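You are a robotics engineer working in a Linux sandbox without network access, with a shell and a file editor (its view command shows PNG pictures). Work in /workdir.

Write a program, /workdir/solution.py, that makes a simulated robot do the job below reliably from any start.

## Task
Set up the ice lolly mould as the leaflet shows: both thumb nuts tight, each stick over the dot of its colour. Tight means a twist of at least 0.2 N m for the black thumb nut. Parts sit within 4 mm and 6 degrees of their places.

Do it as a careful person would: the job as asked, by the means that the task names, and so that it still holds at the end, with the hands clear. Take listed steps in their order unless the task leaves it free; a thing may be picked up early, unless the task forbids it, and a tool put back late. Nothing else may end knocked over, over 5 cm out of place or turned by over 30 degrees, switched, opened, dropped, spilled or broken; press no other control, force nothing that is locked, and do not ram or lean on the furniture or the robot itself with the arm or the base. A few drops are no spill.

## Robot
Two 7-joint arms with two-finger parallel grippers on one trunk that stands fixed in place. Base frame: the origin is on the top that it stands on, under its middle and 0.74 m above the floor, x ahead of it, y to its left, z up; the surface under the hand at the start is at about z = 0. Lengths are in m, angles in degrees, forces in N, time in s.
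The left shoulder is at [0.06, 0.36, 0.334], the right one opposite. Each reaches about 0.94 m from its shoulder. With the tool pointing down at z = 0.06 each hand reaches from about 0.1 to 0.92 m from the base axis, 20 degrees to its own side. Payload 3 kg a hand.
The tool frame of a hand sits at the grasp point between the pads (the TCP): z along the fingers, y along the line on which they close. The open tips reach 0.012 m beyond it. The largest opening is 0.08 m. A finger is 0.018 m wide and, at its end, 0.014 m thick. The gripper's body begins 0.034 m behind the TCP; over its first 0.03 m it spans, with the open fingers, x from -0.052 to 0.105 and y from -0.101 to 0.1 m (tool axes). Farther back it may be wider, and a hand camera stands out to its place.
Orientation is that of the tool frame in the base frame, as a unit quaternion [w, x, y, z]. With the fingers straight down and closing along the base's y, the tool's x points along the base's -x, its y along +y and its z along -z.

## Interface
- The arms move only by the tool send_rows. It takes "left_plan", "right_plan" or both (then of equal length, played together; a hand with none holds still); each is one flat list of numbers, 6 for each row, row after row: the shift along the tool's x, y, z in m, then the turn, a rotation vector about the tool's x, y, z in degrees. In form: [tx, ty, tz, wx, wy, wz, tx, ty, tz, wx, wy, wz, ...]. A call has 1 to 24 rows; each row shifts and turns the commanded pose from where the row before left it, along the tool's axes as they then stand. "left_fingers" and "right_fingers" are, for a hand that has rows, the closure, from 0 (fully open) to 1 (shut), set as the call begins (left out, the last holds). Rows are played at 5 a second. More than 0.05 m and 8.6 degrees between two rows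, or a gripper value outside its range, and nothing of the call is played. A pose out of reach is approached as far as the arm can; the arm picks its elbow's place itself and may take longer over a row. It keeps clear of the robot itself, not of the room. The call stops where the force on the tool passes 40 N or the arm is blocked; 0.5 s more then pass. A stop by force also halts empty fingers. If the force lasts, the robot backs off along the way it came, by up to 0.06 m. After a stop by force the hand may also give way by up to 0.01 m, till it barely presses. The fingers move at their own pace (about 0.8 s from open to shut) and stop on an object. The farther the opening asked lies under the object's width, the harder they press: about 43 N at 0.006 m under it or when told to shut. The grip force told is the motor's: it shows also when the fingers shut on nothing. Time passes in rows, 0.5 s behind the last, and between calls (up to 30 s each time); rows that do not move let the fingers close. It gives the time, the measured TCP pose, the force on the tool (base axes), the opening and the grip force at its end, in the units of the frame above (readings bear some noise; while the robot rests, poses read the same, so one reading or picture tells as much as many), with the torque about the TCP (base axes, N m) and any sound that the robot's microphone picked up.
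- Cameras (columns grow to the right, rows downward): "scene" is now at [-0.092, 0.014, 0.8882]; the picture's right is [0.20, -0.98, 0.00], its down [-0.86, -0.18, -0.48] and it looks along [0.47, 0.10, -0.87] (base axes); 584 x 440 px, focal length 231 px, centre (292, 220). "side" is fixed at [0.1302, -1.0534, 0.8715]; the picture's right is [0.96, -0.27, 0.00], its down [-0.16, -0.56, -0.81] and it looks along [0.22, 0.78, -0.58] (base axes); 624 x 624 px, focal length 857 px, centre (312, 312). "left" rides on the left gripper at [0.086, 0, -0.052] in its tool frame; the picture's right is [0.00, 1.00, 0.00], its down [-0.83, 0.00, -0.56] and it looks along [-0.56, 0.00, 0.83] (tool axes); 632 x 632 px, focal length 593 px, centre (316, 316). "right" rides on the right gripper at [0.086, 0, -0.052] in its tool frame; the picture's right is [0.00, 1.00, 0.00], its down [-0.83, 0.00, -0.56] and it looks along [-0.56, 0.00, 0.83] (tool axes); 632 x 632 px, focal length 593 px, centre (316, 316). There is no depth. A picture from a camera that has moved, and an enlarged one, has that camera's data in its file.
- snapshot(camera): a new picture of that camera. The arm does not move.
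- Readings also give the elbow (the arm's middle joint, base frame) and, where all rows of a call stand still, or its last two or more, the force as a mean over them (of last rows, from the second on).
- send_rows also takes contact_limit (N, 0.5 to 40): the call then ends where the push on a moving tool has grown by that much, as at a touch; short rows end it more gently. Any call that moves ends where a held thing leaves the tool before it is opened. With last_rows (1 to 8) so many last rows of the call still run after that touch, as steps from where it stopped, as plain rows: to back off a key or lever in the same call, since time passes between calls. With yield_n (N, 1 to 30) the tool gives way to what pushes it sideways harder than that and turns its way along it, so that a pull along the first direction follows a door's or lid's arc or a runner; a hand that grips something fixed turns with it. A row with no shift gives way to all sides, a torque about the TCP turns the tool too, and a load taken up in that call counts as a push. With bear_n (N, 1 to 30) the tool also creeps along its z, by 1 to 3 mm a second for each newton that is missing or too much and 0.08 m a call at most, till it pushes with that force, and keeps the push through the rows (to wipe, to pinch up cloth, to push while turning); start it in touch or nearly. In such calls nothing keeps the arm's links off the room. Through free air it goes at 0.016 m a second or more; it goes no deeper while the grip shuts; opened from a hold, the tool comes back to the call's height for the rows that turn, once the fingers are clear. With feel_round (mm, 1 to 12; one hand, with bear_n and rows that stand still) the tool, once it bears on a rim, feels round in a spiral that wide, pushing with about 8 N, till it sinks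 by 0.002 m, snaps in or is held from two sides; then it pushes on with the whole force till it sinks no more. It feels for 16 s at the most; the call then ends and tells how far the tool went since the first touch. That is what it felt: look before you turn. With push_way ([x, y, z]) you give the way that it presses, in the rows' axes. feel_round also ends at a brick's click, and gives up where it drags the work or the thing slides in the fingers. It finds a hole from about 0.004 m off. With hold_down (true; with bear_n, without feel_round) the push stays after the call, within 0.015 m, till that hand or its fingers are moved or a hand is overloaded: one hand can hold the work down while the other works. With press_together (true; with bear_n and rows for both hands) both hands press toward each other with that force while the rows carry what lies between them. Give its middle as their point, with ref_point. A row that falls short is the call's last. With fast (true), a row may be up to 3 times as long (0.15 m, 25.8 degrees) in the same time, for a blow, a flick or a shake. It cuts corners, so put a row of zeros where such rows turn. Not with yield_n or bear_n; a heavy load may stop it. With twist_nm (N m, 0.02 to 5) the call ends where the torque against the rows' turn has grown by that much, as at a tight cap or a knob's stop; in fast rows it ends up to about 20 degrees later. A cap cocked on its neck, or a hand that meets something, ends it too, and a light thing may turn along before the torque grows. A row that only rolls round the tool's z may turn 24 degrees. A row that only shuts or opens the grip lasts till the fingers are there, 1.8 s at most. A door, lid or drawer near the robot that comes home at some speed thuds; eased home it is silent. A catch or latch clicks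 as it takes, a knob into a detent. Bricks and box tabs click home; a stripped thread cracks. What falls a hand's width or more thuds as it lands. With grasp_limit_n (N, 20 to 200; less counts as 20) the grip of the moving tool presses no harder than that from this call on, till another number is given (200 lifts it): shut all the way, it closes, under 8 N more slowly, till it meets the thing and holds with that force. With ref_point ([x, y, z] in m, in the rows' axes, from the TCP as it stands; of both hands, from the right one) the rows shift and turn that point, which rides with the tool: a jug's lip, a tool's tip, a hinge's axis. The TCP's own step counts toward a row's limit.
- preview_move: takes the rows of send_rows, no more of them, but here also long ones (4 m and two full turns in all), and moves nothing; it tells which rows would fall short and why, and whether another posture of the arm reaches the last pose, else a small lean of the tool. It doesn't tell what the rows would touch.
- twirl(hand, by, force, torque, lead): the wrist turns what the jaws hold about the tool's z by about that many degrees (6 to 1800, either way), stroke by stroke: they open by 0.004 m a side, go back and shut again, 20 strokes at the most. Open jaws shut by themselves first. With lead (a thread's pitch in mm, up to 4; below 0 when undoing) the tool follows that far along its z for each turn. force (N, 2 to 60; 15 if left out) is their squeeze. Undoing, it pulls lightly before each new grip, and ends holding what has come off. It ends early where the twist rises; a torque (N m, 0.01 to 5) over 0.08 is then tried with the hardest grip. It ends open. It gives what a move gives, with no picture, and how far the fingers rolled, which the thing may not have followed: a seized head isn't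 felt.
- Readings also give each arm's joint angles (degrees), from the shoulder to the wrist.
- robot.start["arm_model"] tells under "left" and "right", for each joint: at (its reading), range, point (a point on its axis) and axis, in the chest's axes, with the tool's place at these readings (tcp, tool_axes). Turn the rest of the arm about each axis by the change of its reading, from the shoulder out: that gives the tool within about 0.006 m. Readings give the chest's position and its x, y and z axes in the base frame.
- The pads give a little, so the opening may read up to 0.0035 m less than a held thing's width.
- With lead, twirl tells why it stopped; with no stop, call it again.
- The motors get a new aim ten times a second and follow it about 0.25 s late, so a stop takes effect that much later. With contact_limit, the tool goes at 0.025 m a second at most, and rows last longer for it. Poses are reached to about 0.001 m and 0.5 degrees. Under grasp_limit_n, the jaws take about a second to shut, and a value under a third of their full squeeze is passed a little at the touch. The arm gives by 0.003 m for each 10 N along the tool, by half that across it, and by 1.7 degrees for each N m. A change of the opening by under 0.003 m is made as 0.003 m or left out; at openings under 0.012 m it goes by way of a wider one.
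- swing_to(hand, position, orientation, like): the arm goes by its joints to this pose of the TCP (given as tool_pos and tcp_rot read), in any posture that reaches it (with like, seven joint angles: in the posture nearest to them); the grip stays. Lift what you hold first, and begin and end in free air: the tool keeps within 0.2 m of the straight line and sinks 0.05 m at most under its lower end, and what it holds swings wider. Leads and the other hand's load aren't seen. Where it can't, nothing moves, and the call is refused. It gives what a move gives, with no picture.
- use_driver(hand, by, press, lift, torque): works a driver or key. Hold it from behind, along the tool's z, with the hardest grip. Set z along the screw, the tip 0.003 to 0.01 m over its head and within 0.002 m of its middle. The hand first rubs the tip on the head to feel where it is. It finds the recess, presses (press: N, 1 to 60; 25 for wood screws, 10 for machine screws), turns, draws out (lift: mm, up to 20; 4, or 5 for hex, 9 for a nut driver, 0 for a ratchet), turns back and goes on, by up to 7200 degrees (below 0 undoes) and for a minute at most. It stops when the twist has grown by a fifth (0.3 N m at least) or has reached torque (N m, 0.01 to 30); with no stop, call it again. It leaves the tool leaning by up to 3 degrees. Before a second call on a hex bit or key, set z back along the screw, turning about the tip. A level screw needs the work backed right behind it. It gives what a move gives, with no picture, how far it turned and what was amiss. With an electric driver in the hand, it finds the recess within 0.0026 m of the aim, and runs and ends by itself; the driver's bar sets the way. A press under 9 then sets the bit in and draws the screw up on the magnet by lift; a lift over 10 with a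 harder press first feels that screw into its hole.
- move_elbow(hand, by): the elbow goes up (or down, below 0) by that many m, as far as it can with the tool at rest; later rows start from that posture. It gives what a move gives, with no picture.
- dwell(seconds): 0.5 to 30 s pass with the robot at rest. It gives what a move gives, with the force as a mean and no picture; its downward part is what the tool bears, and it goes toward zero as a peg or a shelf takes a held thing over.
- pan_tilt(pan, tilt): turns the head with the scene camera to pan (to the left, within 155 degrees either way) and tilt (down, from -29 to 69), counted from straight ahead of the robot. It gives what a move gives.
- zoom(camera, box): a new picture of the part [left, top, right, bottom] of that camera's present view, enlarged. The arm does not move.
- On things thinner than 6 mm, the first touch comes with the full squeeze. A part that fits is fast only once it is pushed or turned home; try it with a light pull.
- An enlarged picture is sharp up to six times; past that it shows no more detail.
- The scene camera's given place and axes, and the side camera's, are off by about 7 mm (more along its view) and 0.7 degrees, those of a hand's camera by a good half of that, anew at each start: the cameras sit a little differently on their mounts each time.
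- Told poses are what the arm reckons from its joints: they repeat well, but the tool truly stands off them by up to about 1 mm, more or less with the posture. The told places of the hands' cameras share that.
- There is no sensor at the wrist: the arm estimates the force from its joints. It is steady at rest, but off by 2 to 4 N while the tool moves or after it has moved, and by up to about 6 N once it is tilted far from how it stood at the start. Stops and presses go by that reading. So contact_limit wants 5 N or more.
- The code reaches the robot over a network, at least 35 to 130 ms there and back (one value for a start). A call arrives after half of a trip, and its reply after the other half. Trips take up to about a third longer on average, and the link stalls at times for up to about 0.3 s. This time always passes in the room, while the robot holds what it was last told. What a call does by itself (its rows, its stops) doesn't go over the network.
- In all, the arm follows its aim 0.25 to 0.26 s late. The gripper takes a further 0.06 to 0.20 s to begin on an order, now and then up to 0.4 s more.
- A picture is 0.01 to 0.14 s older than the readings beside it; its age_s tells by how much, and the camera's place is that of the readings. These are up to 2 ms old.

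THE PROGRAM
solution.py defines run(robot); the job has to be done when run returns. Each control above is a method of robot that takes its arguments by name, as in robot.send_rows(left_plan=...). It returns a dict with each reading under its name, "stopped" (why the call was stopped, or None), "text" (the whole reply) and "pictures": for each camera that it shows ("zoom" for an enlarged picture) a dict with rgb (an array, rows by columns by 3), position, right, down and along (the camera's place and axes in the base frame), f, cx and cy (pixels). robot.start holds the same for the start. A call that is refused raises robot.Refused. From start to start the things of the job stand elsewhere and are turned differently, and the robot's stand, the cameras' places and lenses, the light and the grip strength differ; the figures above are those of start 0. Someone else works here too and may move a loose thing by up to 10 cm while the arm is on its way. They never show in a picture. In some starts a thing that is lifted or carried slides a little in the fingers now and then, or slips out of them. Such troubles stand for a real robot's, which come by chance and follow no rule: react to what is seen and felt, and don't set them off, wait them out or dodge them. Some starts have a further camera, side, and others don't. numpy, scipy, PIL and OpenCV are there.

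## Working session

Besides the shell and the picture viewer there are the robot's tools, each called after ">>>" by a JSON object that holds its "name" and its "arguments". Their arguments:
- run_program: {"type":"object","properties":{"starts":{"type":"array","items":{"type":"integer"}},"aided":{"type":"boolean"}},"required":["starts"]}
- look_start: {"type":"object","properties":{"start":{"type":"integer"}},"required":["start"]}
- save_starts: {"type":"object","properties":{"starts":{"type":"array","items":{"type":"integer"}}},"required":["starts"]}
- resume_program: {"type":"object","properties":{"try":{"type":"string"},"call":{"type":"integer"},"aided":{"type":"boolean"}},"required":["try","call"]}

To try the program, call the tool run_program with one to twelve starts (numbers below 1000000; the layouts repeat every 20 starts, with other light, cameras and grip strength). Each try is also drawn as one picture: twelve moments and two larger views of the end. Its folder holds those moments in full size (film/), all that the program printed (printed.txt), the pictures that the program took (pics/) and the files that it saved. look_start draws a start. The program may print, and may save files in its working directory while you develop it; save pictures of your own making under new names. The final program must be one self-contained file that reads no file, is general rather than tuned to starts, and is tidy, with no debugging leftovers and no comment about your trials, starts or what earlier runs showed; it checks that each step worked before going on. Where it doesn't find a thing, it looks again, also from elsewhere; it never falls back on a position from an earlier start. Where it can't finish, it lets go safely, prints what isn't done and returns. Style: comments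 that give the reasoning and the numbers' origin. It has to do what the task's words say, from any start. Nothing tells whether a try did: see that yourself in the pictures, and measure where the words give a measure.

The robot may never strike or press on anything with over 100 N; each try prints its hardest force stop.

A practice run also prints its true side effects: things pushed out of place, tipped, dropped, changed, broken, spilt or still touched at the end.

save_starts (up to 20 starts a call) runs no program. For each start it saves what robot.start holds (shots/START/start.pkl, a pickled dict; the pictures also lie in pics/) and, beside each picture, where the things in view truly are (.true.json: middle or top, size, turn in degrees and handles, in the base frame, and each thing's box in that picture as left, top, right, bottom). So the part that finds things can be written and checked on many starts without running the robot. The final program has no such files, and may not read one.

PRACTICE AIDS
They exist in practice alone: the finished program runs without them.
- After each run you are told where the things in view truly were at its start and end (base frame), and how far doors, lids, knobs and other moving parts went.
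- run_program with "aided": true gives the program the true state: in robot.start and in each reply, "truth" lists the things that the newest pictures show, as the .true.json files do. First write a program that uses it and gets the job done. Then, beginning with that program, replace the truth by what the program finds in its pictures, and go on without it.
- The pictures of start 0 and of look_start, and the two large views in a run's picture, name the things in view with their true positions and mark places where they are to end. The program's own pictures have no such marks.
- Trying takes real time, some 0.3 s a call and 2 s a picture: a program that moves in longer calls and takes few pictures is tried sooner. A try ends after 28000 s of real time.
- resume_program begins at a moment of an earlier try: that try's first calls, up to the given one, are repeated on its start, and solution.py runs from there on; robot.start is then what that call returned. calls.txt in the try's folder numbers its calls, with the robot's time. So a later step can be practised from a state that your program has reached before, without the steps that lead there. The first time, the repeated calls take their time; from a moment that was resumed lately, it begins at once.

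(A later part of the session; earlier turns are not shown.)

```bash
cd /workdir && cat src/p6*.py
```

```text
# ---------------------------------------------------------------- handling parts

CARRY_Z = 0.15      # a carried part's foot clears the tallest thing, a seated stick
SPREAD = 0.016      # the fingers' opening beyond a part's width as they come down on it
RELEASE = 0.009     # and as they let go, which fits between two seated sticks
HOVER = 0.003       # a part's foot over the mouth of its seat while it is lined up


class Grip:
    """A way to hold a part.  The hand may lean, but only about the line of its pads.

    at: a pose in the part's frame, with y along that line.  The fingers' corners come
    down to its origin, and go past it sideways by no more than past.
    """

    def __init__(self, at, lean, width, cost=0.0, past=1.0):
        c, s = np.cos(np.radians(lean)), np.sin(np.radians(lean))
        aside = np.sign(s) * max(0, 0.012 * abs(s) + 0.009 * abs(c) - past)
        self.tool = at @ pose(aside, 0, 0.012 * c + 0.009 * abs(s)) @ DOWN @ pose(pitch=lean)
        self.at, self.lean, self.width = at, lean, width
        self.cost = cost + abs(lean) / 15


# Close to its own foot an arm reaches the table only with the hand leaning.  A part
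# that lies is taken at 40 to 50 degrees, since the hand can then lean back as far to
# stand it up.  The grips beyond 60 degrees serve to lay it down somewhere better.
LEANS = (0, 10, -10, 20, -20, 25, -25, 30, -30, 40, -40, 45, -45, 50, -50, 60, -60)
ACROSS = (70, -70, 90, -90, 110, -110, 130, -130)
GRIPS = {
    # By the band over the flange.  Only the narrow ends are free between seated cups.
    CUP: [Grip(pose(0, 0, -0.011, yaw), lean, 0.045, 0, 0.011)
          for yaw in (0, 180) for lean in LEANS + ACROSS[:4]]
    + [Grip(pose(0, 0, -0.011, yaw), lean, 0.023, 0.5) for yaw in (90, 270) for lean in LEANS + ACROSS[:4]]
    + [Grip(pose(0, 0, -0.06, yaw), lean, width, 0, 0.007) for lean in ACROSS
       for yaw, width in ((0, 0.0415), (180, 0.0415), (90, 0.0205), (270, 0.0205))],
    # The tips end just short of the underside, which comes to lie on the cups' rims.
    # At the bar's middle the palm would meet the sticks in the tray.
    BAR: [Grip(pose(x, 0, -0.0068, yaw), lean, 0.03, abs(x) / 0.06 + 5 * (abs(x) > 0.06))
          for x in (0, 0.03, -0.03, 0.06, -0.06, 0.1, -0.1) for yaw in (0, 180)
          for lean in (0, 15, -15, 30, -30, 45, -45)],
    # Between an arm's foot and the sticks, only a narrow sector may be free.
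    NUT: [Grip(pose(0, 0, -0.013 if abs(lean) < 45 else -0.011, yaw), lean, 0.026, yaw % 15 / 3, 0.012)
          for yaw in range(0, 360, 5) for lean in LEANS[:-2] if abs(lean) > 20 or yaw % 15 == 0],
    # By the handle's faces; lying flat it offers only the edges of handle and blade.
    **dict.fromkeys(STICKS.values(), [
        Grip(pose(0, 0, -0.02, yaw), lean, 0.006, 0, 0.005 if abs(lean) > 35 else 1)
        for yaw in (90, 270) for lean in LEANS + ACROSS] + [
        Grip(pose(0, 0, z, yaw), lean, width, 1, 0.0027) for yaw in (0, 180)
        for z, width, leans in ((-0.026, 0.013, LEANS[9:] + ACROSS[:6]),
                                (-0.068, 0.0095, ACROSS), (-0.1, 0.0095, ACROSS)) for lean in leans])}
GRIPS = {shape: sorted(grips, key=lambda grip: grip.cost) for shape, grips in GRIPS.items()}


class Way:
    """How an arm gets down to a part's pose with a grip, and up again the same way."""

    def __init__(self, cost, arm, grip, where=None, low=None, top=None, joints=None):
        self.cost, self.arm, self.grip, self.where = cost, arm, grip, where
        self.low = low                          # the tool where the plumb stretch begins
        self.top, self.joints = top, joints     # the tool and the posture at the upper end
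        self.short = 0.0                        # how far over its seat the part is let go


class Seat:
    """A part's place in a base: it goes in by deep, and may be off by play as it enters."""

    def __init__(self, base, index, local, deep, play):
        self.base, self.index, self.local, self.deep, self.play = base, index, local, deep, play

    @property
    def pose(self):
        return self.base.pose @ self.local

    def goals(self, shape):
        """All parts fit either way round, and a nut any way."""
        return [self.pose @ pose(yaw=yaw) for yaw in range(0, 360, 30 if shape is NUT else 180)]


def stance(shape, grip, rest):
    """A rest, spun about the part's own axis so that this grip can set it down; or None."""
    if shape is NUT and rest is RESTS[NUT][1]:
        # So near the table, a hand can lean by 75 degrees in all.  That is enough to
        # take an upturned nut past its balance, and it drops on to its rim.
        rest = resting(NUT, pitch=105)
    for spin in (0, 180):
        where = rest @ pose(yaw=spin - heading(grip.at) * (shape is NUT))
        tool = where @ grip.tool
        lowest = box_room(hand_boxes(OPEN), tool, np.zeros((0, 3)))[1][:, 2].min()
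        if abs(tool[2, 1]) < 0.05 and tool[2, 2] < -0.3 and lowest > 0.0004:
            return where
    return None


def swivel(view, grasp):
    """How far a held stick has turned between the pads, by where its colour ends."""
    shape, angles = view.held, np.arange(-20, 20, 0.2)
    # The corner of the blade that is nearer to the camera ends its outline.
    corner = np.copysign(0.00475, apply(grasp, MOUNT[:3, 3])[1]) * (view.arm.grip.width < 0.008)
    ends = apply(inv(grasp), [(0, corner, -shape.depth), (0, corner, 0.001 - shape.depth)])
    tips, inner = view.project(apply(view.tool, ends @ turn(1, -angles))).swapaxes(0, 1)
    inward = unit(inner - tips)[:, None]
    back, aside = grid(np.r_[1:7, -6:0], range(-8, 9, 2)).T[..., None]
    r, g, b = rgb = pick(view.rgb, tips[:, None] + back * inward + aside * inward[..., ::-1] * (1, -1)).T
    tint = np.tanh(4 * KEYS[shape.key](r, g, b) / (rgb.max(0) + 10) / PURITY[shape.key] - 1.6)
    before, beyond = tint.reshape(2, 6, 9, -1).max(2).mean(1)
    return angles[np.argmax(before - beyond - np.abs(angles) / 100)]


def cheapest(ways):
    return sorted(filter(None, ways), key=lambda way: way.cost)


class Handler(Scout):
    """Takes parts up and sets them down."""

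    def way(self, arm, grip, thing, where, spread, clutter, deep=0.03):
        """The way to a pose whose lowest stretch, deep, is plumb; None if there is none."""
        tool = where @ grip.tool
        if tool[2, 2] > -0.3 or self.hand_room(tool, grip.width + spread, clutter) < 0.0004:
            return None
        low, gap = above(tool, deep), grip.width + spread
        plumb = [low, above(tool, 0.015), tool]
        if self.reach(arm, plumb, gap, clutter)[1] is None:
            return None
        rise = max(CARRY_Z - apply(where, thing.shape.corners)[:, 2].min() - deep, 0.03)
        # Backing off along the fingers keeps the part in the camera's view.  Near its own
        # foot, the arm may only be able to rise if it also goes outward or leans the hand.
        outward = pose(*0.07 * unit(tool[:2, 3] - arm.shoulder[:2]), rise) @ low
        tops = (low @ pose(z=rise / tool[2, 2]), raised(low, rise), outward,
                outward @ pose(pitch=20), outward @ pose(pitch=-20))
        for extra, top in enumerate(tops):
            between = [blend(top, low, t) for t in (0, 0.33, 0.67)]
            if min(load_room(thing.shape, T @ inv(grip.tool), clutter) for T in between) > 0.004:
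                cost, joints = self.reach(arm, between + plumb, gap, clutter)
                if joints is not None:
                    return Way(cost + grip.cost + extra, arm, grip, where, low, top, joints)
        return None

    def way_in(self, arm, grip, thing, seat, clutter):
        """The cheapest way to a seat, or None.  A stick that is held askew is let go
        part way in, before the hand meets its neighbours; the slot guides it down."""
        for short in (0, 0.02, 0.035, 0.045) if thing.shape in STICKS.values() else (0,):
            for way in cheapest(self.way(arm, grip, thing, raised(goal, short), RELEASE, clutter,
                                         seat.deep - short + 0.01) for goal in seat.goals(thing.shape)):
                way.short, way.cost = short, way.cost + 100 * short
                return way
        return None

    def pickups(self, thing):
        """A function that gives the way of an arm and a grip to a part."""
        clutter = self.clutter(but=[thing])

        @functools.cache
        def pickup(arm, grip):
            if thing not in self.held():
                return self.way(arm, grip, thing, thing.pose, SPREAD, clutter)
            return Way(0, arm, grip) if arm.held and arm.grip is grip else None

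        return pickup

    def see(self, thing, views):
        """Correct a loose part's pose from close pictures; the newest must show it there."""
        shape = thing.shape
        in_tray = shape in STICKS.values() and tilt(thing.pose) < 10
        slack = (0.004, 0.004, 0.001, 2, 3, 4) if in_tray else ON_ITS_FOOT
        floor = self.floor(thing.pose[:3, 3]) - 0.002 if tilt(thing.pose) < 10 else -1
        where, score = fit(shape, thing.pose, views[-1:], slack, 25, floor=floor)
        log('see', shape.name, fmt(thing.pose), fmt(where), round(score, 2), looks_right(shape, where, views[-1]))  #DEV
        if score < (0.5 if looks_right(shape, where, views[-1]) else 0.8):
            self.lose(thing)
            raise Trouble(f"the {shape.name} is not where it was")
        # Two heights of view give its height too, unless it was moved between them.
        if len(views) > 1 and apart(where, thing.pose)[0] < 0.003:
            where = fit(shape, thing.pose, views, slack, 15, floor=floor)[0]
            log('   both', fmt(where))  #DEV
        thing.pose = where

    def pick_up(self, thing, way):
        arm, grip, name = way.arm, way.grip, thing.shape.name
        if arm.held:
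            return
        arm.fingers(grip.width + SPREAD)
        self.travel(arm, way.joints)
        views = [arm.look()]
        if views[0].shows(views[0].project(apply(thing.pose, grip.tool[:3, 3]))):
            self.see(thing, views)
        # A last look from just above it, since it may be moved at any time.
        arm.line(above(thing.pose @ grip.tool, 0.035), 0.12)
        self.see(thing, views + [arm.look()])
        if apart(thing.pose, way.where)[0] > 0.012:
            raise Trouble(f"the {name} has been moved")
        goal = thing.pose @ grip.tool
        # Beside a part that lies flat, the fingers may well touch the table.
        if not arm.line(goal, 0.02, touch=8) and apart(arm.tool, goal)[0] > 0.0025:
            arm.barred.append(goal)
            raise Trouble(f"the fingers met something on the way to the {name}")
        arm.fingers(0)
        if not -0.0035 < arm.gap - grip.width < 0.002:      # the pads give by up to 3.5 mm
            arm.fingers(min(arm.gap, grip.width) + SPREAD + abs(arm.gap - grip.width))
            arm.barred.append(goal)
            raise Trouble(f"the fingers did not close squarely on the {name}")
        # The pads have drawn it to their middle and squared it.
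        held = inv(arm.tool) @ goal
        arm.grasp = grip.tool @ inv(pose(held[0, 3], 0, held[2, 3], pitch=rotvec(held)[1]))
        arm.held, arm.grip = thing, grip
        arm.line(above(arm.aim, 0.03), 0.05)
        arm.line(way.top)

    def see_held(self, view):
        """Measure how the part sits in the fingers, which fix all but a slide between them."""
        arm = view.arm
        shape, grasp = arm.held.shape, arm.grasp
        # Its colour finds a stick, but makes it a pixel too thin or too thick, which would
        # put it 2 mm off along the view.  So its plain edges have the last word.
        for key, reach in [(None, 25), ("any", 2)][:1 + (shape in STICKS.values())]:
            if shape in STICKS.values():
                grasp = grasp @ pose(pitch=-swivel(view, grasp))
            where, score = settle(shape, [view], lambda six: view.tool @ nudge(six) @ inv(grasp),
                                  (0.002, 0.0007, 0.0015, 1, 3, 1), reach, key=key)
            grasp = inv(where) @ view.tool
        log('held', shape.name, (1000 * (inv(view.tool) @ where @ arm.grasp)[:3, 3]).round(1), rotvec(inv(view.tool) @ where @ arm.grasp).round(1), round(score, 2))  #DEV
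        # A cup or a nut shows too little of itself to better the grip as it was taken.
        slid = not near(grasp, arm.grasp, 0.003, 4)
        if score > 0.5 and (slid or shape not in (CUP, NUT)):
            arm.held.pose, arm.grasp = where, grasp
            view.load = arm.held.solids()

    def see_base(self, base, views):
        """The pose of the frame or its bar, as the arm that took the views finds it."""
        # The bar hides much of the frame, but has only 1 mm of play on it.
        by_bar = base is self.frame and [self.see_base(bar, views) for bar in self.seated(BAR)]
        blockers = self.blockers(but=[self.frame, base, *self.all(CUP, LEAFLET)])
        if base is self.frame:
            blockers += [solid for cup in self.seated(CUP) for solid in cup.solids()[:2]]
        where, score = fit(base.shape, base.pose, views, (0.003, 0.003, 0.0007, 0.15, 0.15, 1),
                           5 if by_bar else 25, blockers)
        log('base', base.shape.name, fmt(base.pose), fmt(where), round(score, 2))  #DEV
        if by_bar and (score < 0.4 or not near(where, base.pose, 0.002, 1)):
            return base.pose
        if score < 0.45:
            raise Trouble(f"the {base.shape.name} is not where it was")
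        self.move_frame(level(where, 0))        # the frame stands loose, and creeps
        return where

    def line_up(self, arm, seat, local):
        """Bring the held part to stand just over its seat, by eye; returns the seat's pose."""
        thing = arm.held
        if thing.shape is BAR:      # from straight above, the bar hides the frame
            for aside in (arm.aim @ pose(y=0.06), arm.aim @ pose(y=-0.06)):
                if self.hand_room(aside, arm.gap, self.clutter()) > 0.015 and arm.can_go(aside):
                    arm.line(aside)
                    break
        corners = thing.shape.corners
        foot = corners[corners[:, 2] < 0.001 - thing.shape.depth]
        views = []
        for attempt in range(7):
            views = views[:1] + [arm.look()]
            # Close over the bar, a stick's tip takes on the bar's blue and seems shorter.
            if not attempt or thing.shape not in STICKS.values():
                self.see_held(views[-1])
            goal = self.see_base(seat.base, views) @ local
            wanted = raised(goal, seat.deep + HOVER)
            miss = apply(wanted, foot) - apply(thing.pose, foot)
            log('miss', (np.abs(miss).max(0) * 1000).round(2))  #DEV
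            # The arm settles within about 0.5 mm by chance, so ask for less with each try.
            if (norm(miss[:, :2], axis=1).max() < seat.play * (0.5 + 0.1 * attempt)
                    and np.abs(miss[:, 2]).max() < HOVER / 2):
                break
            # After a short step, friction holds the joints about as far off their aim as before.
            lag = inv(views[-1].tool) @ arm.aim if np.abs(miss).max() < 0.005 else np.eye(4)
            arm.line(wanted @ arm.grasp @ blend(np.eye(4), lag, 0.7), 0.08)
        return goal

    def height(self, arm, goal):
        """How far the held part still is over a pose."""
        return (arm.tool - goal @ arm.grasp)[2, 3]

    def lower(self, arm, goal, height, speed):
        """Go plumb down to this height over the goal, or to a touch before that."""
        return arm.line(raised(arm.aim, height - self.height(arm, goal)), speed, touch=6)

    def feel_in(self, arm, width):
        """Bear down and feel round for the hole, within so many millimetres."""
        arm.call("send_rows", bear_n=8, feel_round=width, push_way=(-arm.tool[2, :3]).tolist(),
                 **{f"{arm.side}_plan": [0.0] * 12})
        arm.aim = arm.tool

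    def insert(self, seat, way):
        """Line the held part up and lower it into its seat; returns the seat's pose."""
        arm, shape = way.arm, way.arm.held.shape
        local = inv(seat.base.pose) @ raised(way.where, -way.short)
        # If it met the rim though it looked right, the eye errs: try to either side.
        for dither in (0, 1.3, -1.3, 2.6, -2.6):
            goal = self.line_up(arm, seat, local @ pose(y=dither * seat.play))
            # Slowly at the mouth: a stop comes 0.25 s late, which is 2 mm or 7 N at this pace.
            self.lower(arm, goal, max(0, seat.deep - 0.008), 0.008)
            log('entry', dither, round(1000 * (seat.deep - self.height(arm, goal)), 1))  #DEV
            # On a rim, the arm's give alone lets the hand sink by 2 or 3 mm.
            on_rim = self.height(arm, goal) > seat.deep - 0.003
            if shape is NUT and on_rim:
                self.feel_in(arm, 3)
                log('felt', round(1000 * (seat.deep - self.height(arm, goal)), 1))  #DEV
            elif shape is not NUT and not on_rim:
                # The last millimetre it sinks by itself, and centres as it does.
                self.lower(arm, goal, way.short + 0.001, 0.025)
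                if shape is BAR and self.height(arm, goal) > 0.003:     # it has caught on the studs
                    self.feel_in(arm, 2)
            if seat.deep - self.height(arm, goal) > min(0.007, seat.deep - 0.001):
                log('lowered', fmt(inv(goal) @ arm.tool @ inv(arm.grasp)))  #DEV
                return goal
            arm.line(raised(arm.aim, 0.015), 0.05)
            arm.line(way.top)
        arm.barred.append(way.low)
        raise Trouble(f"the {shape.name} does not go in")

    def let_go(self, way):
        """Open the fingers a little and go back up."""
        arm = way.arm
        arm.held.pose, arm.held = way.where, None
        arm.fingers(arm.grip.width + RELEASE)
        arm.line(raised(arm.aim, 0.03), 0.05)
        arm.line(way.top)

    def spare_places(self, shape, rest, clutter):
        """Shifts and turns that bring a rest to bare table with room all round, the handiest first."""
        spots = grid(np.arange(0.15, 0.62, 0.03), np.arange(self.ends[0] + 0.12, self.ends[1] - 0.12, 0.03))
        # An arm works best about 0.45 m from its shoulder.
        awkward = sum((norm(spots - arm.shoulder[:2], axis=1) - 0.45) ** 2 for arm in self.arms)
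        taken = np.zeros((0, 2))
        for spot in spots[np.argsort(awkward)]:
            if norm(taken - spot, axis=1).min(initial=1) > 0.07:
                for yaw in range(0, 360, 30):
                    if load_room(shape, pose(*spot, 0, yaw) @ rest, clutter) > 0.015:
                        taken = np.vstack([taken, spot])
                        yield pose(*spot, 0, yaw)

    def set_down(self, way):
        """Stand the held part on the table."""
        arm, thing = way.arm, way.arm.held
        self.travel(arm, way.joints)
        self.see_held(arm.look())
        arm.line(raised(way.where, 0.015) @ arm.grasp)
        self.see_held(arm.look())
        arm.line(way.where @ arm.grasp, 0.01, touch=5)
        self.let_go(way)
        if tilt(way.where) > 10:        # it may have rolled
            self.lose(thing)
            self.robot.tag = 'inspect'  #DEV
            self.inspect(thing.shape, thing.centre)
```

```bash
cd /workdir && cat src/p7*.py
```

```text
# ---------------------------------------------------------------- the job

LEAD = 1.25             # mm a turn: the studs are M8
LEAD_IN = 0.004         # how far a nut drops over a stud before its thread bites
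TORQUE = 0.32           # N m: the 0.2 asked for, and a margin for the arm's estimate
ENOUGH = 0.27           # N m: taken as tight, too, where the frame or the jaws give way first
NUT_Z = BAR_Z + NUT.depth
TOLERANCE = 0.004       # the task's, here applied to each corner of a part
NO_PLAN = (np.inf, None, None)      # a plan: its cost, the way to the part and the way on


def better(*plans):
    return min(plans, key=lambda plan: plan[0])


def twist(stopped):
    """The torque that a twirl reached, from its report."""
    told = re.search(r"at about ([\d.]+) N m", stopped or "")
    return TORQUE if "rose to the torque" in (stopped or "") else float(told[1]) if told else 0.0


class Job(Handler):
    def __init__(self, robot):
        super().__init__(robot)
        self.tight = []

    def seats(self, shape):
        """The free seats for parts of one shape."""
        taken = [thing.seat for thing in self.all(shape)]
        if shape is CUP:        # its foot is 4 mm narrower than the pocket on each side
            seats = [Seat(self.frame, i, pose(x, 0, RIM_Z), DECK_Z + CUP.depth - RIM_Z, 0.002)
                     for i, x in enumerate(PLACES)]
        elif shape is BAR:      # its holes are 1 mm wider than the studs
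            seats = [Seat(self.frame, 0, pose(z=BAR_Z), STUD_Z - RIM_Z, 0.0008)]
        elif shape is NUT:
            seats = [Seat(self.frame, i, pose(x, 0, STUD_Z + NUT.depth - LEAD_IN), LEAD_IN, 0.001)
                     for i, x in enumerate(STUDS)]
        else:                   # the slots are 1.6 mm bigger than the blade, both ways
            seats = [Seat(bar, i, pose(x, 0, HANDLE), shape.depth - HANDLE, 0.0007)
                     for bar in self.seated(BAR) for i, x in enumerate(PLACES) if self.dots[i] == shape.key]
        return [seat for seat in seats if seat.index not in taken]

    def transfer(self, thing, pickup, seat):
        """The best plan that takes a part to a seat with one grip."""
        clutter = self.clutter(but=[thing])
        best = NO_PLAN
        for grip, arm in itertools.product(GRIPS[thing.shape], self.arms):
            up = 2 * grip.cost < best[0] - 0.5 and pickup(arm, grip)
            down = up and up.cost + grip.cost < best[0] - 0.5 and self.way_in(arm, grip, thing, seat, clutter)
            if down:
                best = better(best, (up.cost + down.cost, up, down))
        return best

    def detour(self, thing, pickup, seat):
        """The best plan that takes a part to a spare place from which it can be taken on."""
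        shape, clutter = thing.shape, self.clutter(but=[thing])
        holds = list(itertools.product(self.arms, GRIPS[shape]))
        ups = cheapest(pickup(*hold) for hold in holds)
        holds = [(arm, grip) for arm, grip in holds if shape is not NUT or heading(grip.at) == 0]
        onward = cheapest(self.way_in(*hold, thing, seat, clutter) for hold in holds)
        if onward and shape is CUP:     # one that lies is stood up first
            onward += cheapest(Way(10 + grip.cost, arm, grip) for arm, grip in holds
                               if stance(shape, grip, RESTS[shape][0]) is not None)

        def best_at(place, options, spread):
            pairs = [(way, self.way(way.arm, way.grip, thing, place @ where, spread, clutter))
                     for way, where in options]
            return better(NO_PLAN, *((a.cost + b.cost, a, b) for a, b in pairs if b))

        for rest in RESTS[shape]:
            firsts, seconds = ([(way, where) for way in ways
                                if (where := stance(shape, way.grip, rest)) is not None][:4]
                               for ways in (ups, onward))
            best = NO_PLAN
            for count, place in enumerate(self.spare_places(shape, rest, clutter) if firsts and seconds else []):
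                cost, up, down = best_at(place, firsts, RELEASE)
                if cost < best[0]:
                    best = better(best, (cost + best_at(place, seconds, SPREAD)[0], up, down))
                if count > 48 and best[1]:
                    break
            if best[1]:
                return best
        return NO_PLAN

    def advance(self, shape):
        """Seat one part of a shape, or else bring one to a better place."""
        save(self)  #DEV
        things, seats = self.held() or self.loose(shape), self.seats(shape)
        if not things:
            raise Trouble(f"no loose {shape.name} was found")
        pickups = [self.pickups(thing) for thing in things]
        plans = [[self.transfer(thing, pickup, seat) for seat in seats] for thing, pickup in zip(things, pickups)]
        # Pair all parts and seats, so that an easy move doesn't use up a part that a hard seat needs.
        costs = np.array([[min(plan[0], 30) for plan in row] for row in plans])
        for i, j in sorted(zip(*linear_sum_assignment(costs)), key=lambda pair: costs[pair]):
            _, up, down = plans[i][j]
            if up:
                log('PLAN', shape.name, up.arm.side, round(up.cost, 1), round(down.cost, 1), up.grip.lean, down.short, seats[j].index, fmt(up.grip.at), fmt(things[i].pose))  #DEV
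                self.pick_up(things[i], up)
                return self.put_in(seats[j], down)
            _, up, down = self.detour(things[i], pickups[i], seats[j])
            if up:
                log('DETOUR', shape.name, up.arm.side, round(up.cost, 1), round(down.cost, 1), up.grip.lean, fmt(up.grip.at), fmt(things[i].pose), fmt(down.where))  #DEV
                self.pick_up(things[i], up)
                return self.set_down(down)
        raise Trouble(f"no hand gets at the {shape.name}")

    def put_in(self, seat, way):
        """Take the held part to its seat, and see that it has gone home."""
        arm, thing = way.arm, way.arm.held
        self.travel(arm, way.joints)
        self.insert(seat, way)
        self.let_go(way)
        for _ in range(3):
            view = arm.look()
            thing.pose = seat.pose
            if thing.shape is not BAR:
                thing.pose = self.see_base(seat.base, [view]) @ seat.local
            found, off = self.sits(thing, [view], seat.deep)
            if norm(off, axis=1).max() < TOLERANCE:
                thing.pose, thing.seat = seat.pose, seat.index
                return
            if thing.shape is NUT or off[:, 2].max() < 0.003:
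                break
            thing.pose = found
            arm = self.ease_home(thing)
        self.lose(thing)
        raise Trouble(f"the {thing.shape.name} does not sit in its place")

    def sits(self, thing, views, rise=0.0):
        """A part's pose as seen at its place or up to rise over it, and how far off its corners are."""
        shape = thing.shape
        slack = (0.001, 0.001, 0.005, 1, 2, 1) if shape is BAR else (0.002, 0.002, 0.003, 2, 2, 2)
        score = 0
        for z in np.arange(0, rise + 0.001, 0.008):
            for key in (None, "any") if shape is NUT else (None,):      # it may stand against the black mast
                option = fit(shape, raised(thing.pose, z), views, slack, 6 if key else 20,
                             floor=BAR_Z if shape in STICKS.values() else 0, key=key)
                if option[1] > score + 0.1 and (not key or looks_right(shape, option[0], views[0])):
                    found, score = option
        if score < 0.4:
            log('sits', shape.name, round(score, 2))  #DEV
            self.lose(thing)
            raise Trouble(f"the {shape.name} is not to be seen in its place")
        off = apply(found, shape.solids[0]) - apply(thing.pose, shape.solids[0])
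        log('sits', shape.name, fmt(inv(thing.pose) @ found), round(1000 * norm(off, axis=1).max(), 1), round(score, 2))  #DEV
        return found, off

    def ease_home(self, thing):
        """Take a part that hangs in its seat by its high end and feel it down; returns the arm."""
        clutter = self.clutter(but=[thing])
        ways = cheapest(self.way(arm, grip, thing, thing.pose, RELEASE, clutter)
                        for arm in self.arms for grip in GRIPS[thing.shape] if abs(grip.lean) <= 30)
        if not ways:
            raise Trouble(f"no hand gets at the {thing.shape.name}")
        way = min(ways, key=lambda way: way.cost - 1000 * (thing.pose @ way.grip.at)[2, 3])
        arm, goal = way.arm, thing.pose @ way.grip.tool
        log('EASE', arm.side, fmt(way.grip.at))  #DEV
        arm.fingers(way.grip.width + RELEASE)
        self.travel(arm, way.joints)
        arm.line(way.low)
        if not arm.line(goal, 0.02, touch=8):
            raise Trouble(f"the fingers met something on the way to the {thing.shape.name}")
        arm.fingers(0)
        arm.held, arm.grip, arm.grasp = thing, way.grip, way.grip.tool
        self.feel_in(arm, 2)
        self.let_go(way)
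        return arm

    def plan_strokes(self, nut):
        """The way to stand plumb over a nut, and how far the hand can roll there in one go."""
        clutter, plan = self.clutter(but=[nut]), NO_PLAN
        # The pads reach its head at every height if the tips stay 0.003 m over the bar.
        where = level(nut.pose, NUT_Z + 0.001)
        for way in cheapest(self.way(arm, grip, nut, where, SPREAD, clutter)
                            for arm in self.arms for grip in GRIPS[NUT] if not grip.lean):
            # Strokes are as long as the wrist and the room for the hand's camera allow.
            poses = [where @ way.grip.tool @ pose(yaw=roll) for roll in range(0, 151, 15)]
            for stroke in (150, 105, 60, 30):
                if way.cost + 500 / stroke < plan[0]:
                    cost = self.reach(way.arm, poses[:1 + stroke // 15], 0.04, clutter)[0]
                    plan = better(plan, (way.cost + 500 / stroke + cost, way, stroke))
        if not plan[1]:
            raise Trouble("no hand gets over the thumb nut")
        log('TIGHTEN', plan[1].arm.side, round(plan[0], 1), plan[2], plan[1].joints.round())  #DEV
        return plan[1:]

    def wind(self, way, start, stroke):
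        """Turn stroke by stroke, till the twist rises or the hand has dragged the frame aside.
        Returns why the last stroke stopped, and how far the fingers rolled in all."""
        arm, stopped, rolled = way.arm, None, 0
        arm.line(raised(start, 0.02), pace=20)
        if not arm.line(start, 0.02, touch=8):
            raise Trouble("the fingers met something on the way to the thumb nut")
        while not stopped and rolled < 1200 and norm((arm.tool - start)[:2, 3]) < 0.0025:
            if rolled:
                arm.line(start, pace=20)
            stopped = arm.call("twirl", hand=arm.side, by=stroke, torque=TORQUE, lead=LEAD)["stopped"]
            arm.aim, rolled = arm.tool, rolled + stroke
            if arm.gap < way.grip.width + 0.004:    # where it has no room, it ends with the jaws shut
                arm.fingers(way.grip.width + SPREAD)
        arm.line(raised(arm.aim, 0.04), 0.06)
        return stopped, rolled

    def tighten(self, nut):
        """Run a nut down its stud until it is tight."""
        save(self)  #DEV
        way, stroke = self.plan_strokes(nut)
        arm, rose = way.arm, False
        arm.fingers(way.grip.width + SPREAD)
        self.travel(arm, way.joints)
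        # From the lead-in to the bar it is 8 mm, or 6.4 turns: 16 full strokes.
        for _ in range(24):
            self.see_base(self.frame, [arm.look()])
            stopped, rolled = self.wind(way, level(nut.pose, NUT_Z + 0.001) @ way.grip.tool, stroke)
            log('wound', rolled, stopped)  #DEV
            if stopped and "nothing" in stopped:
                self.lose(nut)
                raise Trouble("the thumb nut is not on its stud")
            if stopped and "rose to the torque" not in stopped and "too hard" not in stopped:
                arm.barred += [way.low @ pose(yaw=roll) for roll in range(-30, 31, 15)]
                raise Trouble(f"the thumb nut could not be turned: {stopped}")
            # Off the stud's axis, dragging the frame raises the twist too.  So the nut is
            # tight only if the twist comes again at once, with the hand newly centred.
            again, rose = rose and rolled == stroke, twist(stopped) >= ENOUGH
            if again and rose:
                view = arm.look()
                nut.pose[2, 3] = NUT_Z
                self.see_base(self.frame, [view])
                self.confirm(nut, [view])
                self.tight.append(nut)
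                return
        arm.barred.append(way.low)
        raise Trouble("the thumb nut does not get tight")

    def confirm(self, thing, views):
        """Check by eye that a seated part is in its place."""
        if norm(self.sits(thing, views)[1], axis=1).max() > TOLERANCE:
            self.lose(thing)
            raise Trouble(f"the {thing.shape.name} does not sit in its place")

    def note_seated(self):
        """Count those parts as seated that a search has found in their places."""
        for thing in self.loose():
            shape = thing.shape
            for seat in self.seats(shape):
                off = min(norm(apply(thing.pose, shape.solids[0]) - apply(goal, shape.solids[0]), axis=1).max()
                          for goal in seat.goals(shape))
                if shape is NUT:        # anywhere along its stud
                    off = norm((thing.pose - seat.pose)[:3, 3] * (1, 1, 0.25))
                if off < TOLERANCE:
                    thing.pose, thing.seat = seat.pose, seat.index

    def last_look(self):
        """Check the whole mould from both sides.  The nuts keep the bar on, and the bar the cups in."""
        middle = apply(self.frame.pose, (0, 0, BAR_Z))
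        arm = min(self.arms, key=lambda arm: abs(norm(middle - arm.shoulder) - 0.5))
        views = [self.view_of(arm, middle, heading(self.frame.pose) + side, 0.31) for side in (90, -90)]
        views = [view for view in views if view] or self.overhead()
        self.see_base(self.frame, views)
        for thing in self.seated(NUT, *STICKS.values()):
            self.confirm(thing, views)

    def undone(self):
        """What is left to do, in the leaflet's order, each with the step that does it."""
        left = []
        for shape, count in COUNTS.items():
            if shape is NUT:
                left += [("a thumb nut is not tight", self.tighten, nut)
                         for nut in self.seated(NUT) if nut not in self.tight]
            left += [(f"a {shape.name} is not in its place", self.advance, shape)] * (count - len(self.seated(shape)))
        return left

    def lift(self, arm):
        """Bring a hand up from among the things, in short steps that the arm can make."""
        if not arm.held and arm.read("finger_force") > 5:
            arm.fingers(arm.gap + RELEASE)
        clutter = self.clutter()
        for _ in range(5):
            if arm.aim[2, 3] > CARRY_Z + (arm.held.shape.depth if arm.held else 0):
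                return
            up = above(arm.aim, 0.035)
            steps = [up, arm.aim @ pose(z=-0.035), pose(*0.025 * unit(up[:2, 3] - arm.shoulder[:2])) @ up]
            steps.sort(key=lambda step: self.reach(arm, [step], arm.gap, clutter)[1] is None)
            arm.line(next(filter(arm.can_go, steps), arm.aim), 0.05)

    def work(self):
        """Do step after step.  After a trouble, look again and go on from what is seen."""
        surveys, troubles, fewest, fresh = 0, 0, np.inf, False
        # Without a trouble there are 17 steps; a detour adds one.
        for _ in range(80):
            try:
                if not fresh:
                    self.robot.tag = 'review' if self.ends else 'survey'  #DEV
                    for arm in self.arms:
                        self.lift(arm)
                    if self.ends:
                        self.review()
                    else:
                        surveys += 1
                        self.survey(surveys - 1)
                    self.note_seated()
                fresh = False
                if not self.undone():
                    self.robot.tag = 'last'  #DEV
                    return self.last_look()
                _, step, what = self.undone()[0]
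                self.robot.tag = getattr(what, 'name', 'twirl').split()[-1]  #DEV
                step(what)
                fresh = True
                if len(self.undone()) < fewest:
                    troubles, fewest = 0, len(self.undone())
                    for arm in self.arms:
                        arm.barred.clear()
            except Trouble as trouble:
                print(f"Trouble: {trouble}.")
                log('TROUBLE', trouble)  #DEV
                if isinstance(trouble, Slip):
                    self.lose(trouble.thing)
                troubles += 1
                if troubles > 7:        # in a row, with nothing gained
                    return None

    def leave(self):
        """Put down what is still held, and take the hands away."""
        for arm in sorted(self.arms, key=lambda arm: not arm.held):
            with contextlib.suppress(Trouble):
                self.lift(arm)
                if arm.held:
                    clutter = self.clutter()
                    rest = rigid((arm.aim @ inv(arm.grasp))[:3, :3], 0)
                    rest = raised(rest, -apply(rest, arm.held.shape.corners)[:, 2].min())
                    ways = (self.way(arm, arm.grip, arm.held, place @ rest, RELEASE, clutter)
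                            for place in self.spare_places(arm.held.shape, rest, clutter))
                    for way in itertools.islice(filter(None, ways), 1):
                        self.set_down(way)
            with contextlib.suppress(Trouble):
                if not arm.held:
                    self.travel(arm, arm.rest)


def run(robot):
    job = Job(robot)
    try:
        job.work()
    finally:
        job.leave()
    left = [text for text, _, _ in job.undone()]
    print("Not done: " + "; ".join(left) + "." if left else "The mould is set up, and both nuts are tight.")
```

```bash
cd /workdir && for f in dev.py off.py sol_dev.py e1.py t2.py t3.py tr ln; do echo "=== $f"; cat $f; done
```

```text
=== dev.py
"""dev harness: logging proxy round the robot"""
import pickle,time,numpy as np,builtins
_L=None
def log(*a):
    if _L: print(*a,file=_L,flush=True)
def fmt(T): return '(%.1f %.1f %.1f y%.1f t%.1f)'%(*(T[:3,3]*1000),np.degrees(np.arctan2(T[1,0],T[0,0])),np.degrees(np.arccos(np.clip(T[2,2],-1,1))))
class Proxy:
    def __init__(s,robot):
        s._r=robot; s.start=robot.start; s.Refused=robot.Refused; s._n=0; s._L=open('log.txt','w'); s._last=dict(robot.start); s._t=time.time()
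        global _L; _L=s._L
        s._last.pop('pictures',None); s.truth=robot.start.get('truth'); s.tag=''
        pickle.dump(s._last,open('start.pkl','wb'))
    def log(s,*a): print(*a,file=s._L,flush=True)
    def __getattr__(s,name):
        f=getattr(s._r,name)
        def g(**kw):
            try: r=f(**kw)
            except s.Refused as e:
                s.log('   REFUSED',name,e,{k:np.round(v,3).tolist() for k,v in kw.items() if k in('position','like')}); raise
            s._n+=1
            if r.get('truth'): s.truth=r['truth']
            if name in('snapshot','zoom'):
                pickle.dump(dict(pictures=r['pictures'],truth=r.get('truth'),read=s._last,hand=kw['camera']),open(f'snap{s._n:04d}_{s.tag}.pkl','wb'))
                s.log(f'  #{s._n} {name} {kw}')
            elif name=='preview_move':
                if 'short' in r['text']: s.log(f'  #{s._n} preview',r['text'])
            else:
                s._last={k:v for k,v in r.items() if k not in('pictures','truth')}
                h=kw.get('hand') or ('left' if 'left_plan' in kw else 'right')
                ex=[l for l in r['text'].split('\n') if not l.startswith(('left_','right_','left joints','right joints','chest','head','time','stops so'))]
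                k={a.split('_',1)[-1] if 'fing' in a else a:(round(b,3) if isinstance(b,float) else b) for a,b in kw.items() if not isinstance(b,list) and a!='hand'}
                s.log(f"  #{s._n} {r['time']} ({time.time()-s._t:.0f}) {name} {h[0]} {k or ''} p{r[h+'_tool_pos']} F{r[h+'_force']} g{r[h+'_finger_gap']}/{r[h+'_finger_force']} q{[round(a) for a in r[h+'_joint angles']]}",*(['!!']+ex if ex else []))
            return r
        return g
def save(b):
    r=b.robot
    if not hasattr(r,'_n'): return
    pickle.dump(dict(things=[(t.shape.name,t.pose,t.seat) for t in b.things],mounts=[a.mount for a in b.arms],aims=[a.aim for a in b.arms],dots=b.dots,ends=b.ends,wall=b.wall,tight=[t.seat for t in b.tight]),open(f'state{r._n:04d}.pkl','wb'))
def restore(b,f):
    import main as m
    s=pickle.load(open(f,'rb')); S={x.name:x for x in [m.FRAME,m.TRAY,m.HOLDER,m.LEAFLET,*m.COUNTS]}; b.things=[]
    for n,p,seat in s['things']:
        t=m.Thing(S[n],p); t.seat=seat; b.things.append(t)
    b.frame=b.all(m.FRAME)[0]; b.dots,b.ends=s['dots'],s['ends']; b.wall=s.get('wall',.69); b.tight=[t for t in b.all(m.NUT) if t.seat in s.get('tight',[])]
    for a,x,y in zip(b.arms,s['mounts'],s['aims']): a.mount,a.aim=x,y
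=== off.py
"""offline helpers"""
import pickle,glob,time,sys,re
from main import *
import main
np.set_printoptions(precision=3,suppress=True,linewidth=170)
def sub(f,a,b):
    s=open(f).read(); assert s.count(a)>=1,(f,a); open(f,'w').write(s.replace(a,b))
class FakeRobot:
    Refused=Exception
    def __init__(s,run): s.start=pickle.load(open(f'{run}/start.pkl','rb'))
def load(b,f):
    r=pickle.load(open(f,'rb')); h=r['hand']; b.arms[0].readings.update(r['read'])
    v=View(list(r['pictures'].values())[0],{'left':b.arms[0],'right':b.arms[1]}.get(h)); v.truth=r.get('truth'); v.file=f; v.raw=list(r['pictures'].values())[0]['rgb']; return v
def views(b,run,tag): return [load(b,f) for f in sorted(glob.glob(f'{run}/snap*_{tag}.pkl'))]
def fmt(T): return '(%.1f %.1f %.1f y%.1f t%.1f)'%(*(T[:3,3]*1000),np.degrees(np.arctan2(T[1,0],T[0,0])),tilt(T))
def draw(v,items,scale=1,blockers=()):
    im=cv2.resize(v.raw,None,fx=scale,fy=scale,interpolation=cv2.INTER_CUBIC)
    for sh,T in items:
        p,w=v.edges(sh,T,blockers)
        for u in (v.project(apply(T,p))+0.5)*scale-0.5: cv2.circle(im,tuple(np.rint(u).astype(int).tolist()),0 if scale<2 else 1,(255,0,0),-1)
    return im[::-1,::-1].copy() if v.arm else im
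def show(ims,cols=3,f='v/a.png'):
    h=max(i.shape[0] for i in ims); w=max(i.shape[1] for i in ims); M=np.zeros((h*((len(ims)+cols-1)//cols),w*cols,3),'u1')
    for k,i in enumerate(ims): M[k//cols*h:k//cols*h+i.shape[0],k%cols*w:k%cols*w+i.shape[1]]=i
    cv2.imwrite(f,M[...,::-1])
def terr(T,truth,name):
    d=[np.array(t['centre'][:2])-T[:2,3] for t in truth if t['name'].endswith(name)]
    return round(1000*min(map(norm,d)),1) if d else None
def resurvey(run):
    """repeat the survey's reckoning on the saved pictures of a run"""
    b=Job(FakeRobot(run)); A=views(b,run,'survey')+views(b,run,'scene')+views(b,run,'frame'); sc=[v for v in A if not v.arm][0]; A=[v for v in A if v.arm]
    V=[v for v in A if v.tool[2,3]>.45]
    b.things=[Thing(LEAFLET,find_leaflet(sc,V))]
    b.frame=Thing(FRAME,level(best_fit(FRAME,V,pose(),UNCALIBRATED,b.blockers()),0)); b.things.append(b.frame); W=[]
    for a in b.arms[::-1]:
        L=[v for v in A if v.arm is a and v not in V]+[None]*4; b.view_of=lambda *x:L.pop(0)
        W+=b.calibrate(a,[v for v in V if v.arm is a],0)
    b.read_dots(W)
    b.ends=b.table_ends(V); b.find_boards(V); return b,V,sc
import dev
def at(run,n):
    """job state as last saved before call n, and the view of call n"""
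    run=glob.glob(f'runs/{run:03d}_*')[0] if isinstance(run,int) else run
    b=Job(FakeRobot(run)); dev.restore(b,[f for f in sorted(glob.glob(run+'/state*')) if int(f[-8:-4])<=n][-1])
    return b,load(b,glob.glob(f'{run}/snap{n:04d}_*')[0])
=== sol_dev.py
import sys,traceback,os
os.environ['OMP_NUM_THREADS']='1'
sys.path.insert(0,'/workdir')
import main,dev
def run(robot):
    robot=dev.Proxy(robot)
    try: main.run(robot)
    except Exception: dev.log('CRASH',traceback.format_exc()); print(traceback.format_exc()[-400:])
=== e1.py
from off import sub
import re
def cut(f,a,b,new):
    s=open(f).read(); i=s.index(a); j=s.index(b,i) if b else len(s); open(f,'w').write(s[:i]+new+s[j:])
P1,P2,P3,P4,P5,P6,P7=[f'src/{n}.py' for n in 'p1_parts p2_vision p3_arm p4_plan p5_find p6_handle p7_job'.split()]
if __name__=='__main__':
  sub(P1,'import itertools\n','import functools\nimport itertools\n')
  sub(P1,'''CUP = Shape("cup", "dark", CUP_SOLIDS, [CUP_MOUTH], outlined=False)
''','''CUP = Shape("cup", "dark", CUP_SOLIDS, [CUP_MOUTH], outlined=False)
CUP_SIDE = Shape("cup", "any", CUP_SOLIDS)      # as it looks where its mouth doesn't show
''')
  sub(P2,'''            self.keys[name] = KEYS[name](*cv2.split(self.rgb))
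''','''            key = KEYS[name](*cv2.split(self.rgb))
            # Against a stick, the differences among all other things must count for nothing.
            self.keys[name] = (key - PURITY[name] / 2 * self.rgb.max(2)).clip(0) if name in COLOURS else key
''')
  sub(P2,'''    def edges(self, shape''','''    def aspect(self, shape, where):
        """The shape as this camera has it: from under 20 degrees a cup's mouth is a sliver."""
        eye = unit(apply(inv(where), self.camera[:3, 3]))
        return CUP_SIDE if shape is CUP and (eye[2] < 0.34 or tilt(where) > 25) else shape

    def edges(self, shape''')
  sub(P2,'''    x = np.zeros(len(slack))
''','''    x = np.zeros(len(slack))
    aspects = [view.aspect(shape, place(x)) for view in views]
''')
  sub(P2,'''[view.edges(shape, where, blockers, floor) for view in views]
        for view, (points, ways) in zip(views, edges):''','''[view.edges(shape, where, blockers, floor) for view, shape in zip(views, aspects)]
        for view, shape, (points, ways) in zip(views, aspects, edges):''')
  cut(P5,'    def floor(self','    def spot(','')
  sub(P4,'''    def hand_room(''','''    def floor(self, points):
        """The height of the table, or of the board on it, under each point."""
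        height = np.zeros(np.shape(points)[:-1])
        for board in self.all(TRAY, HOLDER):
            over = np.abs(apply(inv(board.pose), points)) < board.shape.corners.max(0)
            height = np.where(over[..., 0] & over[..., 1], BOARD_Z, height)
        return height

    def hand_room(''')
  sub(P4,'corners[:, 2].min(), BENCH','(corners[:, 2] - self.floor(corners)).min(), BENCH')
  sub(P4,'''        if any(near(tool, barred, 0.01, 5) for barred in arm.barred for tool in poses):
            return np.inf, None
''','''        if (any(self.hand_room(tool, gap, clutter) < 0.0004 for tool in poses[::-1])
                or any(near(tool, barred, 0.01, 5) for barred in arm.barred for tool in poses)):
            return np.inf, None
''')
  sub(P4,'''        if own < 0 or any(self.hand_room(tool, gap, clutter) < 0.0004 for tool in poses[::-1]):''','''        if own < 0:''')
  sub(P5,'''    if shape is CUP:        # the inside''','''    if view.aspect(shape, where) is CUP_SIDE:       # a mirror has no colour of its own
        return True
    if shape is CUP:        # the inside''')
  cut(P6,'class Grip:','class Way:','''class Grip:
    """A way to hold a part.  The hand may lean, but only about the line of its pads.

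    at: a pose in the part's frame, with y along that line.  The fingers' corners come
    down to its origin, and go past it sideways by no more than past.
    """

    def __init__(self, at, lean, width, cost=0.0, past=1.0):
        c, s = np.cos(np.radians(lean)), np.sin(np.radians(lean))
        aside = np.sign(s) * max(0, 0.012 * abs(s) + 0.009 * abs(c) - past)
        self.tool = at @ pose(aside, 0, 0.012 * c + 0.009 * abs(s)) @ DOWN @ pose(pitch=lean)
        self.at, self.lean, self.width = at, lean, width
        self.cost = cost + abs(lean) / 15


# Close to its own foot an arm reaches the table only with the hand leaning.  A part
# that lies is taken at 40 to 50 degrees, since the hand can then lean back as far to
# stand it up.  The grips beyond 60 degrees serve to lay it down somewhere better.
LEANS = (0, 10, -10, 20, -20, 25, -25, 30, -30, 40, -40, 45, -45, 50, -50, 60, -60)
ACROSS = (70, -70, 90, -90, 110, -110, 130, -130)
GRIPS = {
    # By the band over the flange.  Only the narrow ends are free between seated cups.
    CUP: [Grip(pose(0, 0, -0.011, yaw), lean, 0.045, 0, 0.011)
          for yaw in (0, 180) for lean in LEANS + ACROSS[:4]]
    + [Grip(pose(0, 0, -0.011, yaw), lean, 0.023, 0.5) for yaw in (90, 270) for lean in LEANS + ACROSS[:4]]
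    + [Grip(pose(0, 0, -0.06, yaw), lean, width, 0, 0.007) for lean in ACROSS
       for yaw, width in ((0, 0.0415), (180, 0.0415), (90, 0.0205), (270, 0.0205))],
    # The tips end just short of the underside, which comes to lie on the cups' rims.
    # At the bar's middle the palm would meet the sticks in the tray.
    BAR: [Grip(pose(x, 0, -0.0068, yaw), lean, 0.03, abs(x) / 0.06 + 5 * (abs(x) > 0.06))
          for x in (0, 0.03, -0.03, 0.06, -0.06, 0.1, -0.1) for yaw in (0, 180)
          for lean in (0, 15, -15, 30, -30, 45, -45)],
    NUT: [Grip(pose(0, 0, -0.013, yaw), lean, 0.026, 0, 0.012)
          for yaw in range(0, 360, 15) for lean in LEANS[:-2]],
    # By the handle's faces; lying flat it offers only the edges of handle and blade.
    **dict.fromkeys(STICKS.values(), [
        Grip(pose(0, 0, -0.02, yaw), lean, 0.006, 0, 0.005 if abs(lean) > 35 else 1)
        for yaw in (90, 270) for lean in LEANS + ACROSS] + [
        Grip(pose(0, 0, z, yaw), lean, width, 1, 0.0027) for yaw in (0, 180)
        for z, width, leans in ((-0.026, 0.013, LEANS[9:] + ACROSS[:6]),
                                (-0.068, 0.0095, ACROSS), (-0.1, 0.0095, ACROSS)) for lean in leans])}
GRIPS = {shape: sorted(grips, key=lambda grip: grip.cost) for shape, grips in GRIPS.items()}


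''')
  cut(P6,'    def pickups(','    def see(','''    def pickups(self, thing):
        """A function that gives the way of an arm and a grip to a loose part."""
        clutter = self.clutter(but=[thing])
        return functools.cache(lambda arm, grip: self.way(arm, grip, thing, thing.pose, SPREAD, clutter))

''')
  sub(P6,'''        shape, grasp = arm.held.shape, arm.grasp
''','''        shape, grasp = arm.held.shape, arm.grasp
        if shape in STICKS.values():        # it may have swivelled: find where its colour ends
            def ending(swivel):
                where = view.tool @ pose(pitch=swivel) @ inv(grasp)
                corner = np.copysign(0.00475, apply(inv(where), view.camera[:3, 3])[1]) * (arm.width < 0.008)
                before, beyond = (view.share(apply(where, grid([0], [corner], -shape.depth + way * np.arange(1, 9))),
                                             shape.key) for way in (0.0015, -0.0015))
                return before - beyond - abs(swivel) / 100

            grasp = grasp @ pose(pitch=-max(np.arange(-20, 20, 0.5), key=ending))
''')
  sub(P6,'''(1000 * (inv(view.tool) @ where @ grasp)[:3, 3]).round(1), rotvec(inv(view.tool) @ where @ grasp)''','''(1000 * (inv(view.tool) @ where @ arm.grasp)[:3, 3]).round(1), rotvec(inv(view.tool) @ where @ arm.grasp)''')
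  cut(P7,'        for up in pickups:','    def detour','''        for grip, arm in itertools.product(GRIPS[thing.shape], self.arms):
            up = 2 * grip.cost < best[0] - 0.5 and pickups(arm, grip)
            if up and up.cost + grip.cost < best[0] - 0.5:
                for down in cheapest(self.way(arm, grip, thing, goal, RELEASE, clutter, seat.deep + 0.01)
                                     for goal in seat.goals(thing.shape))[:1]:
                    best = min(best, (up.cost + down.cost, up, down), key=lambda entry: entry[0])
        return best

''')
  sub(P7,'''        finals = cheapest(''','''        pickups = cheapest(pickups(arm, grip) for arm in self.arms for grip in GRIPS[thing.shape])
        finals = cheapest(''')
  cut(P7,'        for way in ways:        # a stroke','        if not ways:','''        for way in ways:        # a stroke rolls the hand on by up to half a turn
            strokes = [nut.pose @ way.grip.tool @ pose(yaw=roll) for roll in range(0, 181, 15)]
            way.cost += sum(min(10, self.reach(way.arm, strokes[:count], 0.04, clutter)[0])
                            for count in (7, 10, 13))
''')
  sub(P7,'''        # From the lead-in to the bar it is 8 mm, or 6.4 turns.
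        for degrees in (1800, 900):
            reply = arm.call("twirl", hand=arm.side, by=degrees,''','''        # From the lead-in to the bar it is 8 mm, or 6.4 turns; a call lasts for two or three.
        for _ in range(5):
            reply = arm.call("twirl", hand=arm.side, by=1800,''')
=== t2.py
"""held sticks: collect the first high view of each, with the nominal grip"""
from off import *
def cases(pattern):
    for run in sorted(glob.glob(pattern)):
        L=open(run+'/log.txt').read().split('\n'); plan=None
        for i,l in enumerate(L):
            if l.startswith('PLAN') and 'stick' in l: plan=l; first=True
            if l.startswith('held') and 'stick' in l and plan:
                n=int(L[i-1].split()[0][1:]); w=plan.split(); col=w[1]; lean=float(w[6]); yaw=float(re.search(r'y(-?[\d.]+)',plan[plan.index('('):]).group(1))
                b,v=at(run,n); sh=STICKS[col]
                g=[g for g in GRIPS[sh] if g.lean==lean and abs(heading(g.at)-yaw)<1][0]
                ent=next((x for x in L[i:] if x.startswith('entry')),'entry ? 0')
                v.arm.held,v.arm.grip,v.arm.grasp=Thing(sh,v.tool@inv(g.tool)),g,g.tool; v.held=sh
                yield run[-2:],n,b,v,first,ent[6:]
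                first=False
if __name__=='__main__':
    ims=[]
    for run,n,b,v,first,ent in cases('runs/019_*'):
        b.see_held(v); a=v.arm; sh=a.held.shape
        c=v.project(apply(a.held.pose,(0,0,-.102))).astype(int)
        im=draw(v,[(sh,a.held.pose)],4)[::-1,::-1]
        im=im[4*(c[1]-30):4*(c[1]+40),4*(c[0]-18):4*(c[0]+18)][::-1,::-1].copy()
        cv2.putText(im,f'{run} {a.grip.lean} {ent[0]}',(2,14),0,.5,(255,255,255)); ims.append(im)
    show(ims,13)
=== t3.py
from off import *
for run,sh in [('018_start16',CUP),('018_start18',CUP),('016_start0',CUP),('019_start23',NUT)]:
    run='runs/'+run
    b=Job(FakeRobot(run)); st=sorted(glob.glob(run+'/state*')); dev.restore(b,st[-1])
    V=views(b,run,'review')[-6:]; t=time.time()
    print(run,[c.round(3).tolist() for c in b.clues(sh,V)[:5]],time.time()-t)
run='runs/017_start17'
b,_=at(run,180); dev._L=sys.stdout
T=np.array([[ 0.31 , -0.351,  0.884,  0.206],[-0.04 ,  0.924,  0.38 ,  0.485],[-0.95 , -0.153,  0.273,  0.031 ],[0,0,0,1]]); T[:3,:3]=Rotation.from_matrix(T[:3,:3]).as_matrix()
b.things=[t for t in b.things if t not in b.loose(CUP)]
c=Thing(CUP,T); b.things.append(c); cl=b.clutter(but=[c])
for g in GRIPS[CUP]:
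    tool=T@g.tool
    if tool[2,2]<-.3:
        print(fmt(g.at),g.lean,'room %.4f'%b.hand_room(tool,g.width+SPREAD,cl),[('%.3f'%b.own_room(a,tool,g.width+SPREAD),'%.1f'%a.strain(a.postures(tool)).min(initial=np.inf),'%.1f'%b.reach(a,[tool],g.width+SPREAD,cl)[0],(w:=b.way(a,g,c,T,SPREAD,cl)) and round(w.cost)) for a in b.arms[1:]])
=== tr
#!/bin/bash
# troubles of a batch, with the plan before each
for d in runs/$1_*; do echo "== $d"; grep -E '^(PLAN|DETOUR|TIGHTEN|TROUBLE|FALLEN|CRASH|EASE|PUSH)|^  #' $d/log.txt | awk '/^  #/{n=$1;next} /^(PLAN|DETOUR|TIGHTEN|PUSH)/{p=$0; sub(/ \(.*/,"",p);next} {print n, "[" p "]", $0; p=""}' | sed 's/TROUBLE //; s/; the commanded.*//' | uniq -f1 -c | cut -c7-${W:-190}; done
=== ln
#!/bin/bash
# ln RUN from to : log lines between call numbers
awk -v a=$2 -v b=$3 '/^  #/{n=substr($1,2)+0} n>=a&&n<=b' runs/$1/log.txt | grep -v -e snapshot -e '^  File' -e '^    ' | sed 's/: the force on the tool changed by as much.*//; s/; the commanded.*//; s/send_rows/rows/; s/grasp_limit_n/lim/; s/, / /g; s/ ([0-9]*)//' | sed "s/^  //" | cut -c1-${W:-230}
```

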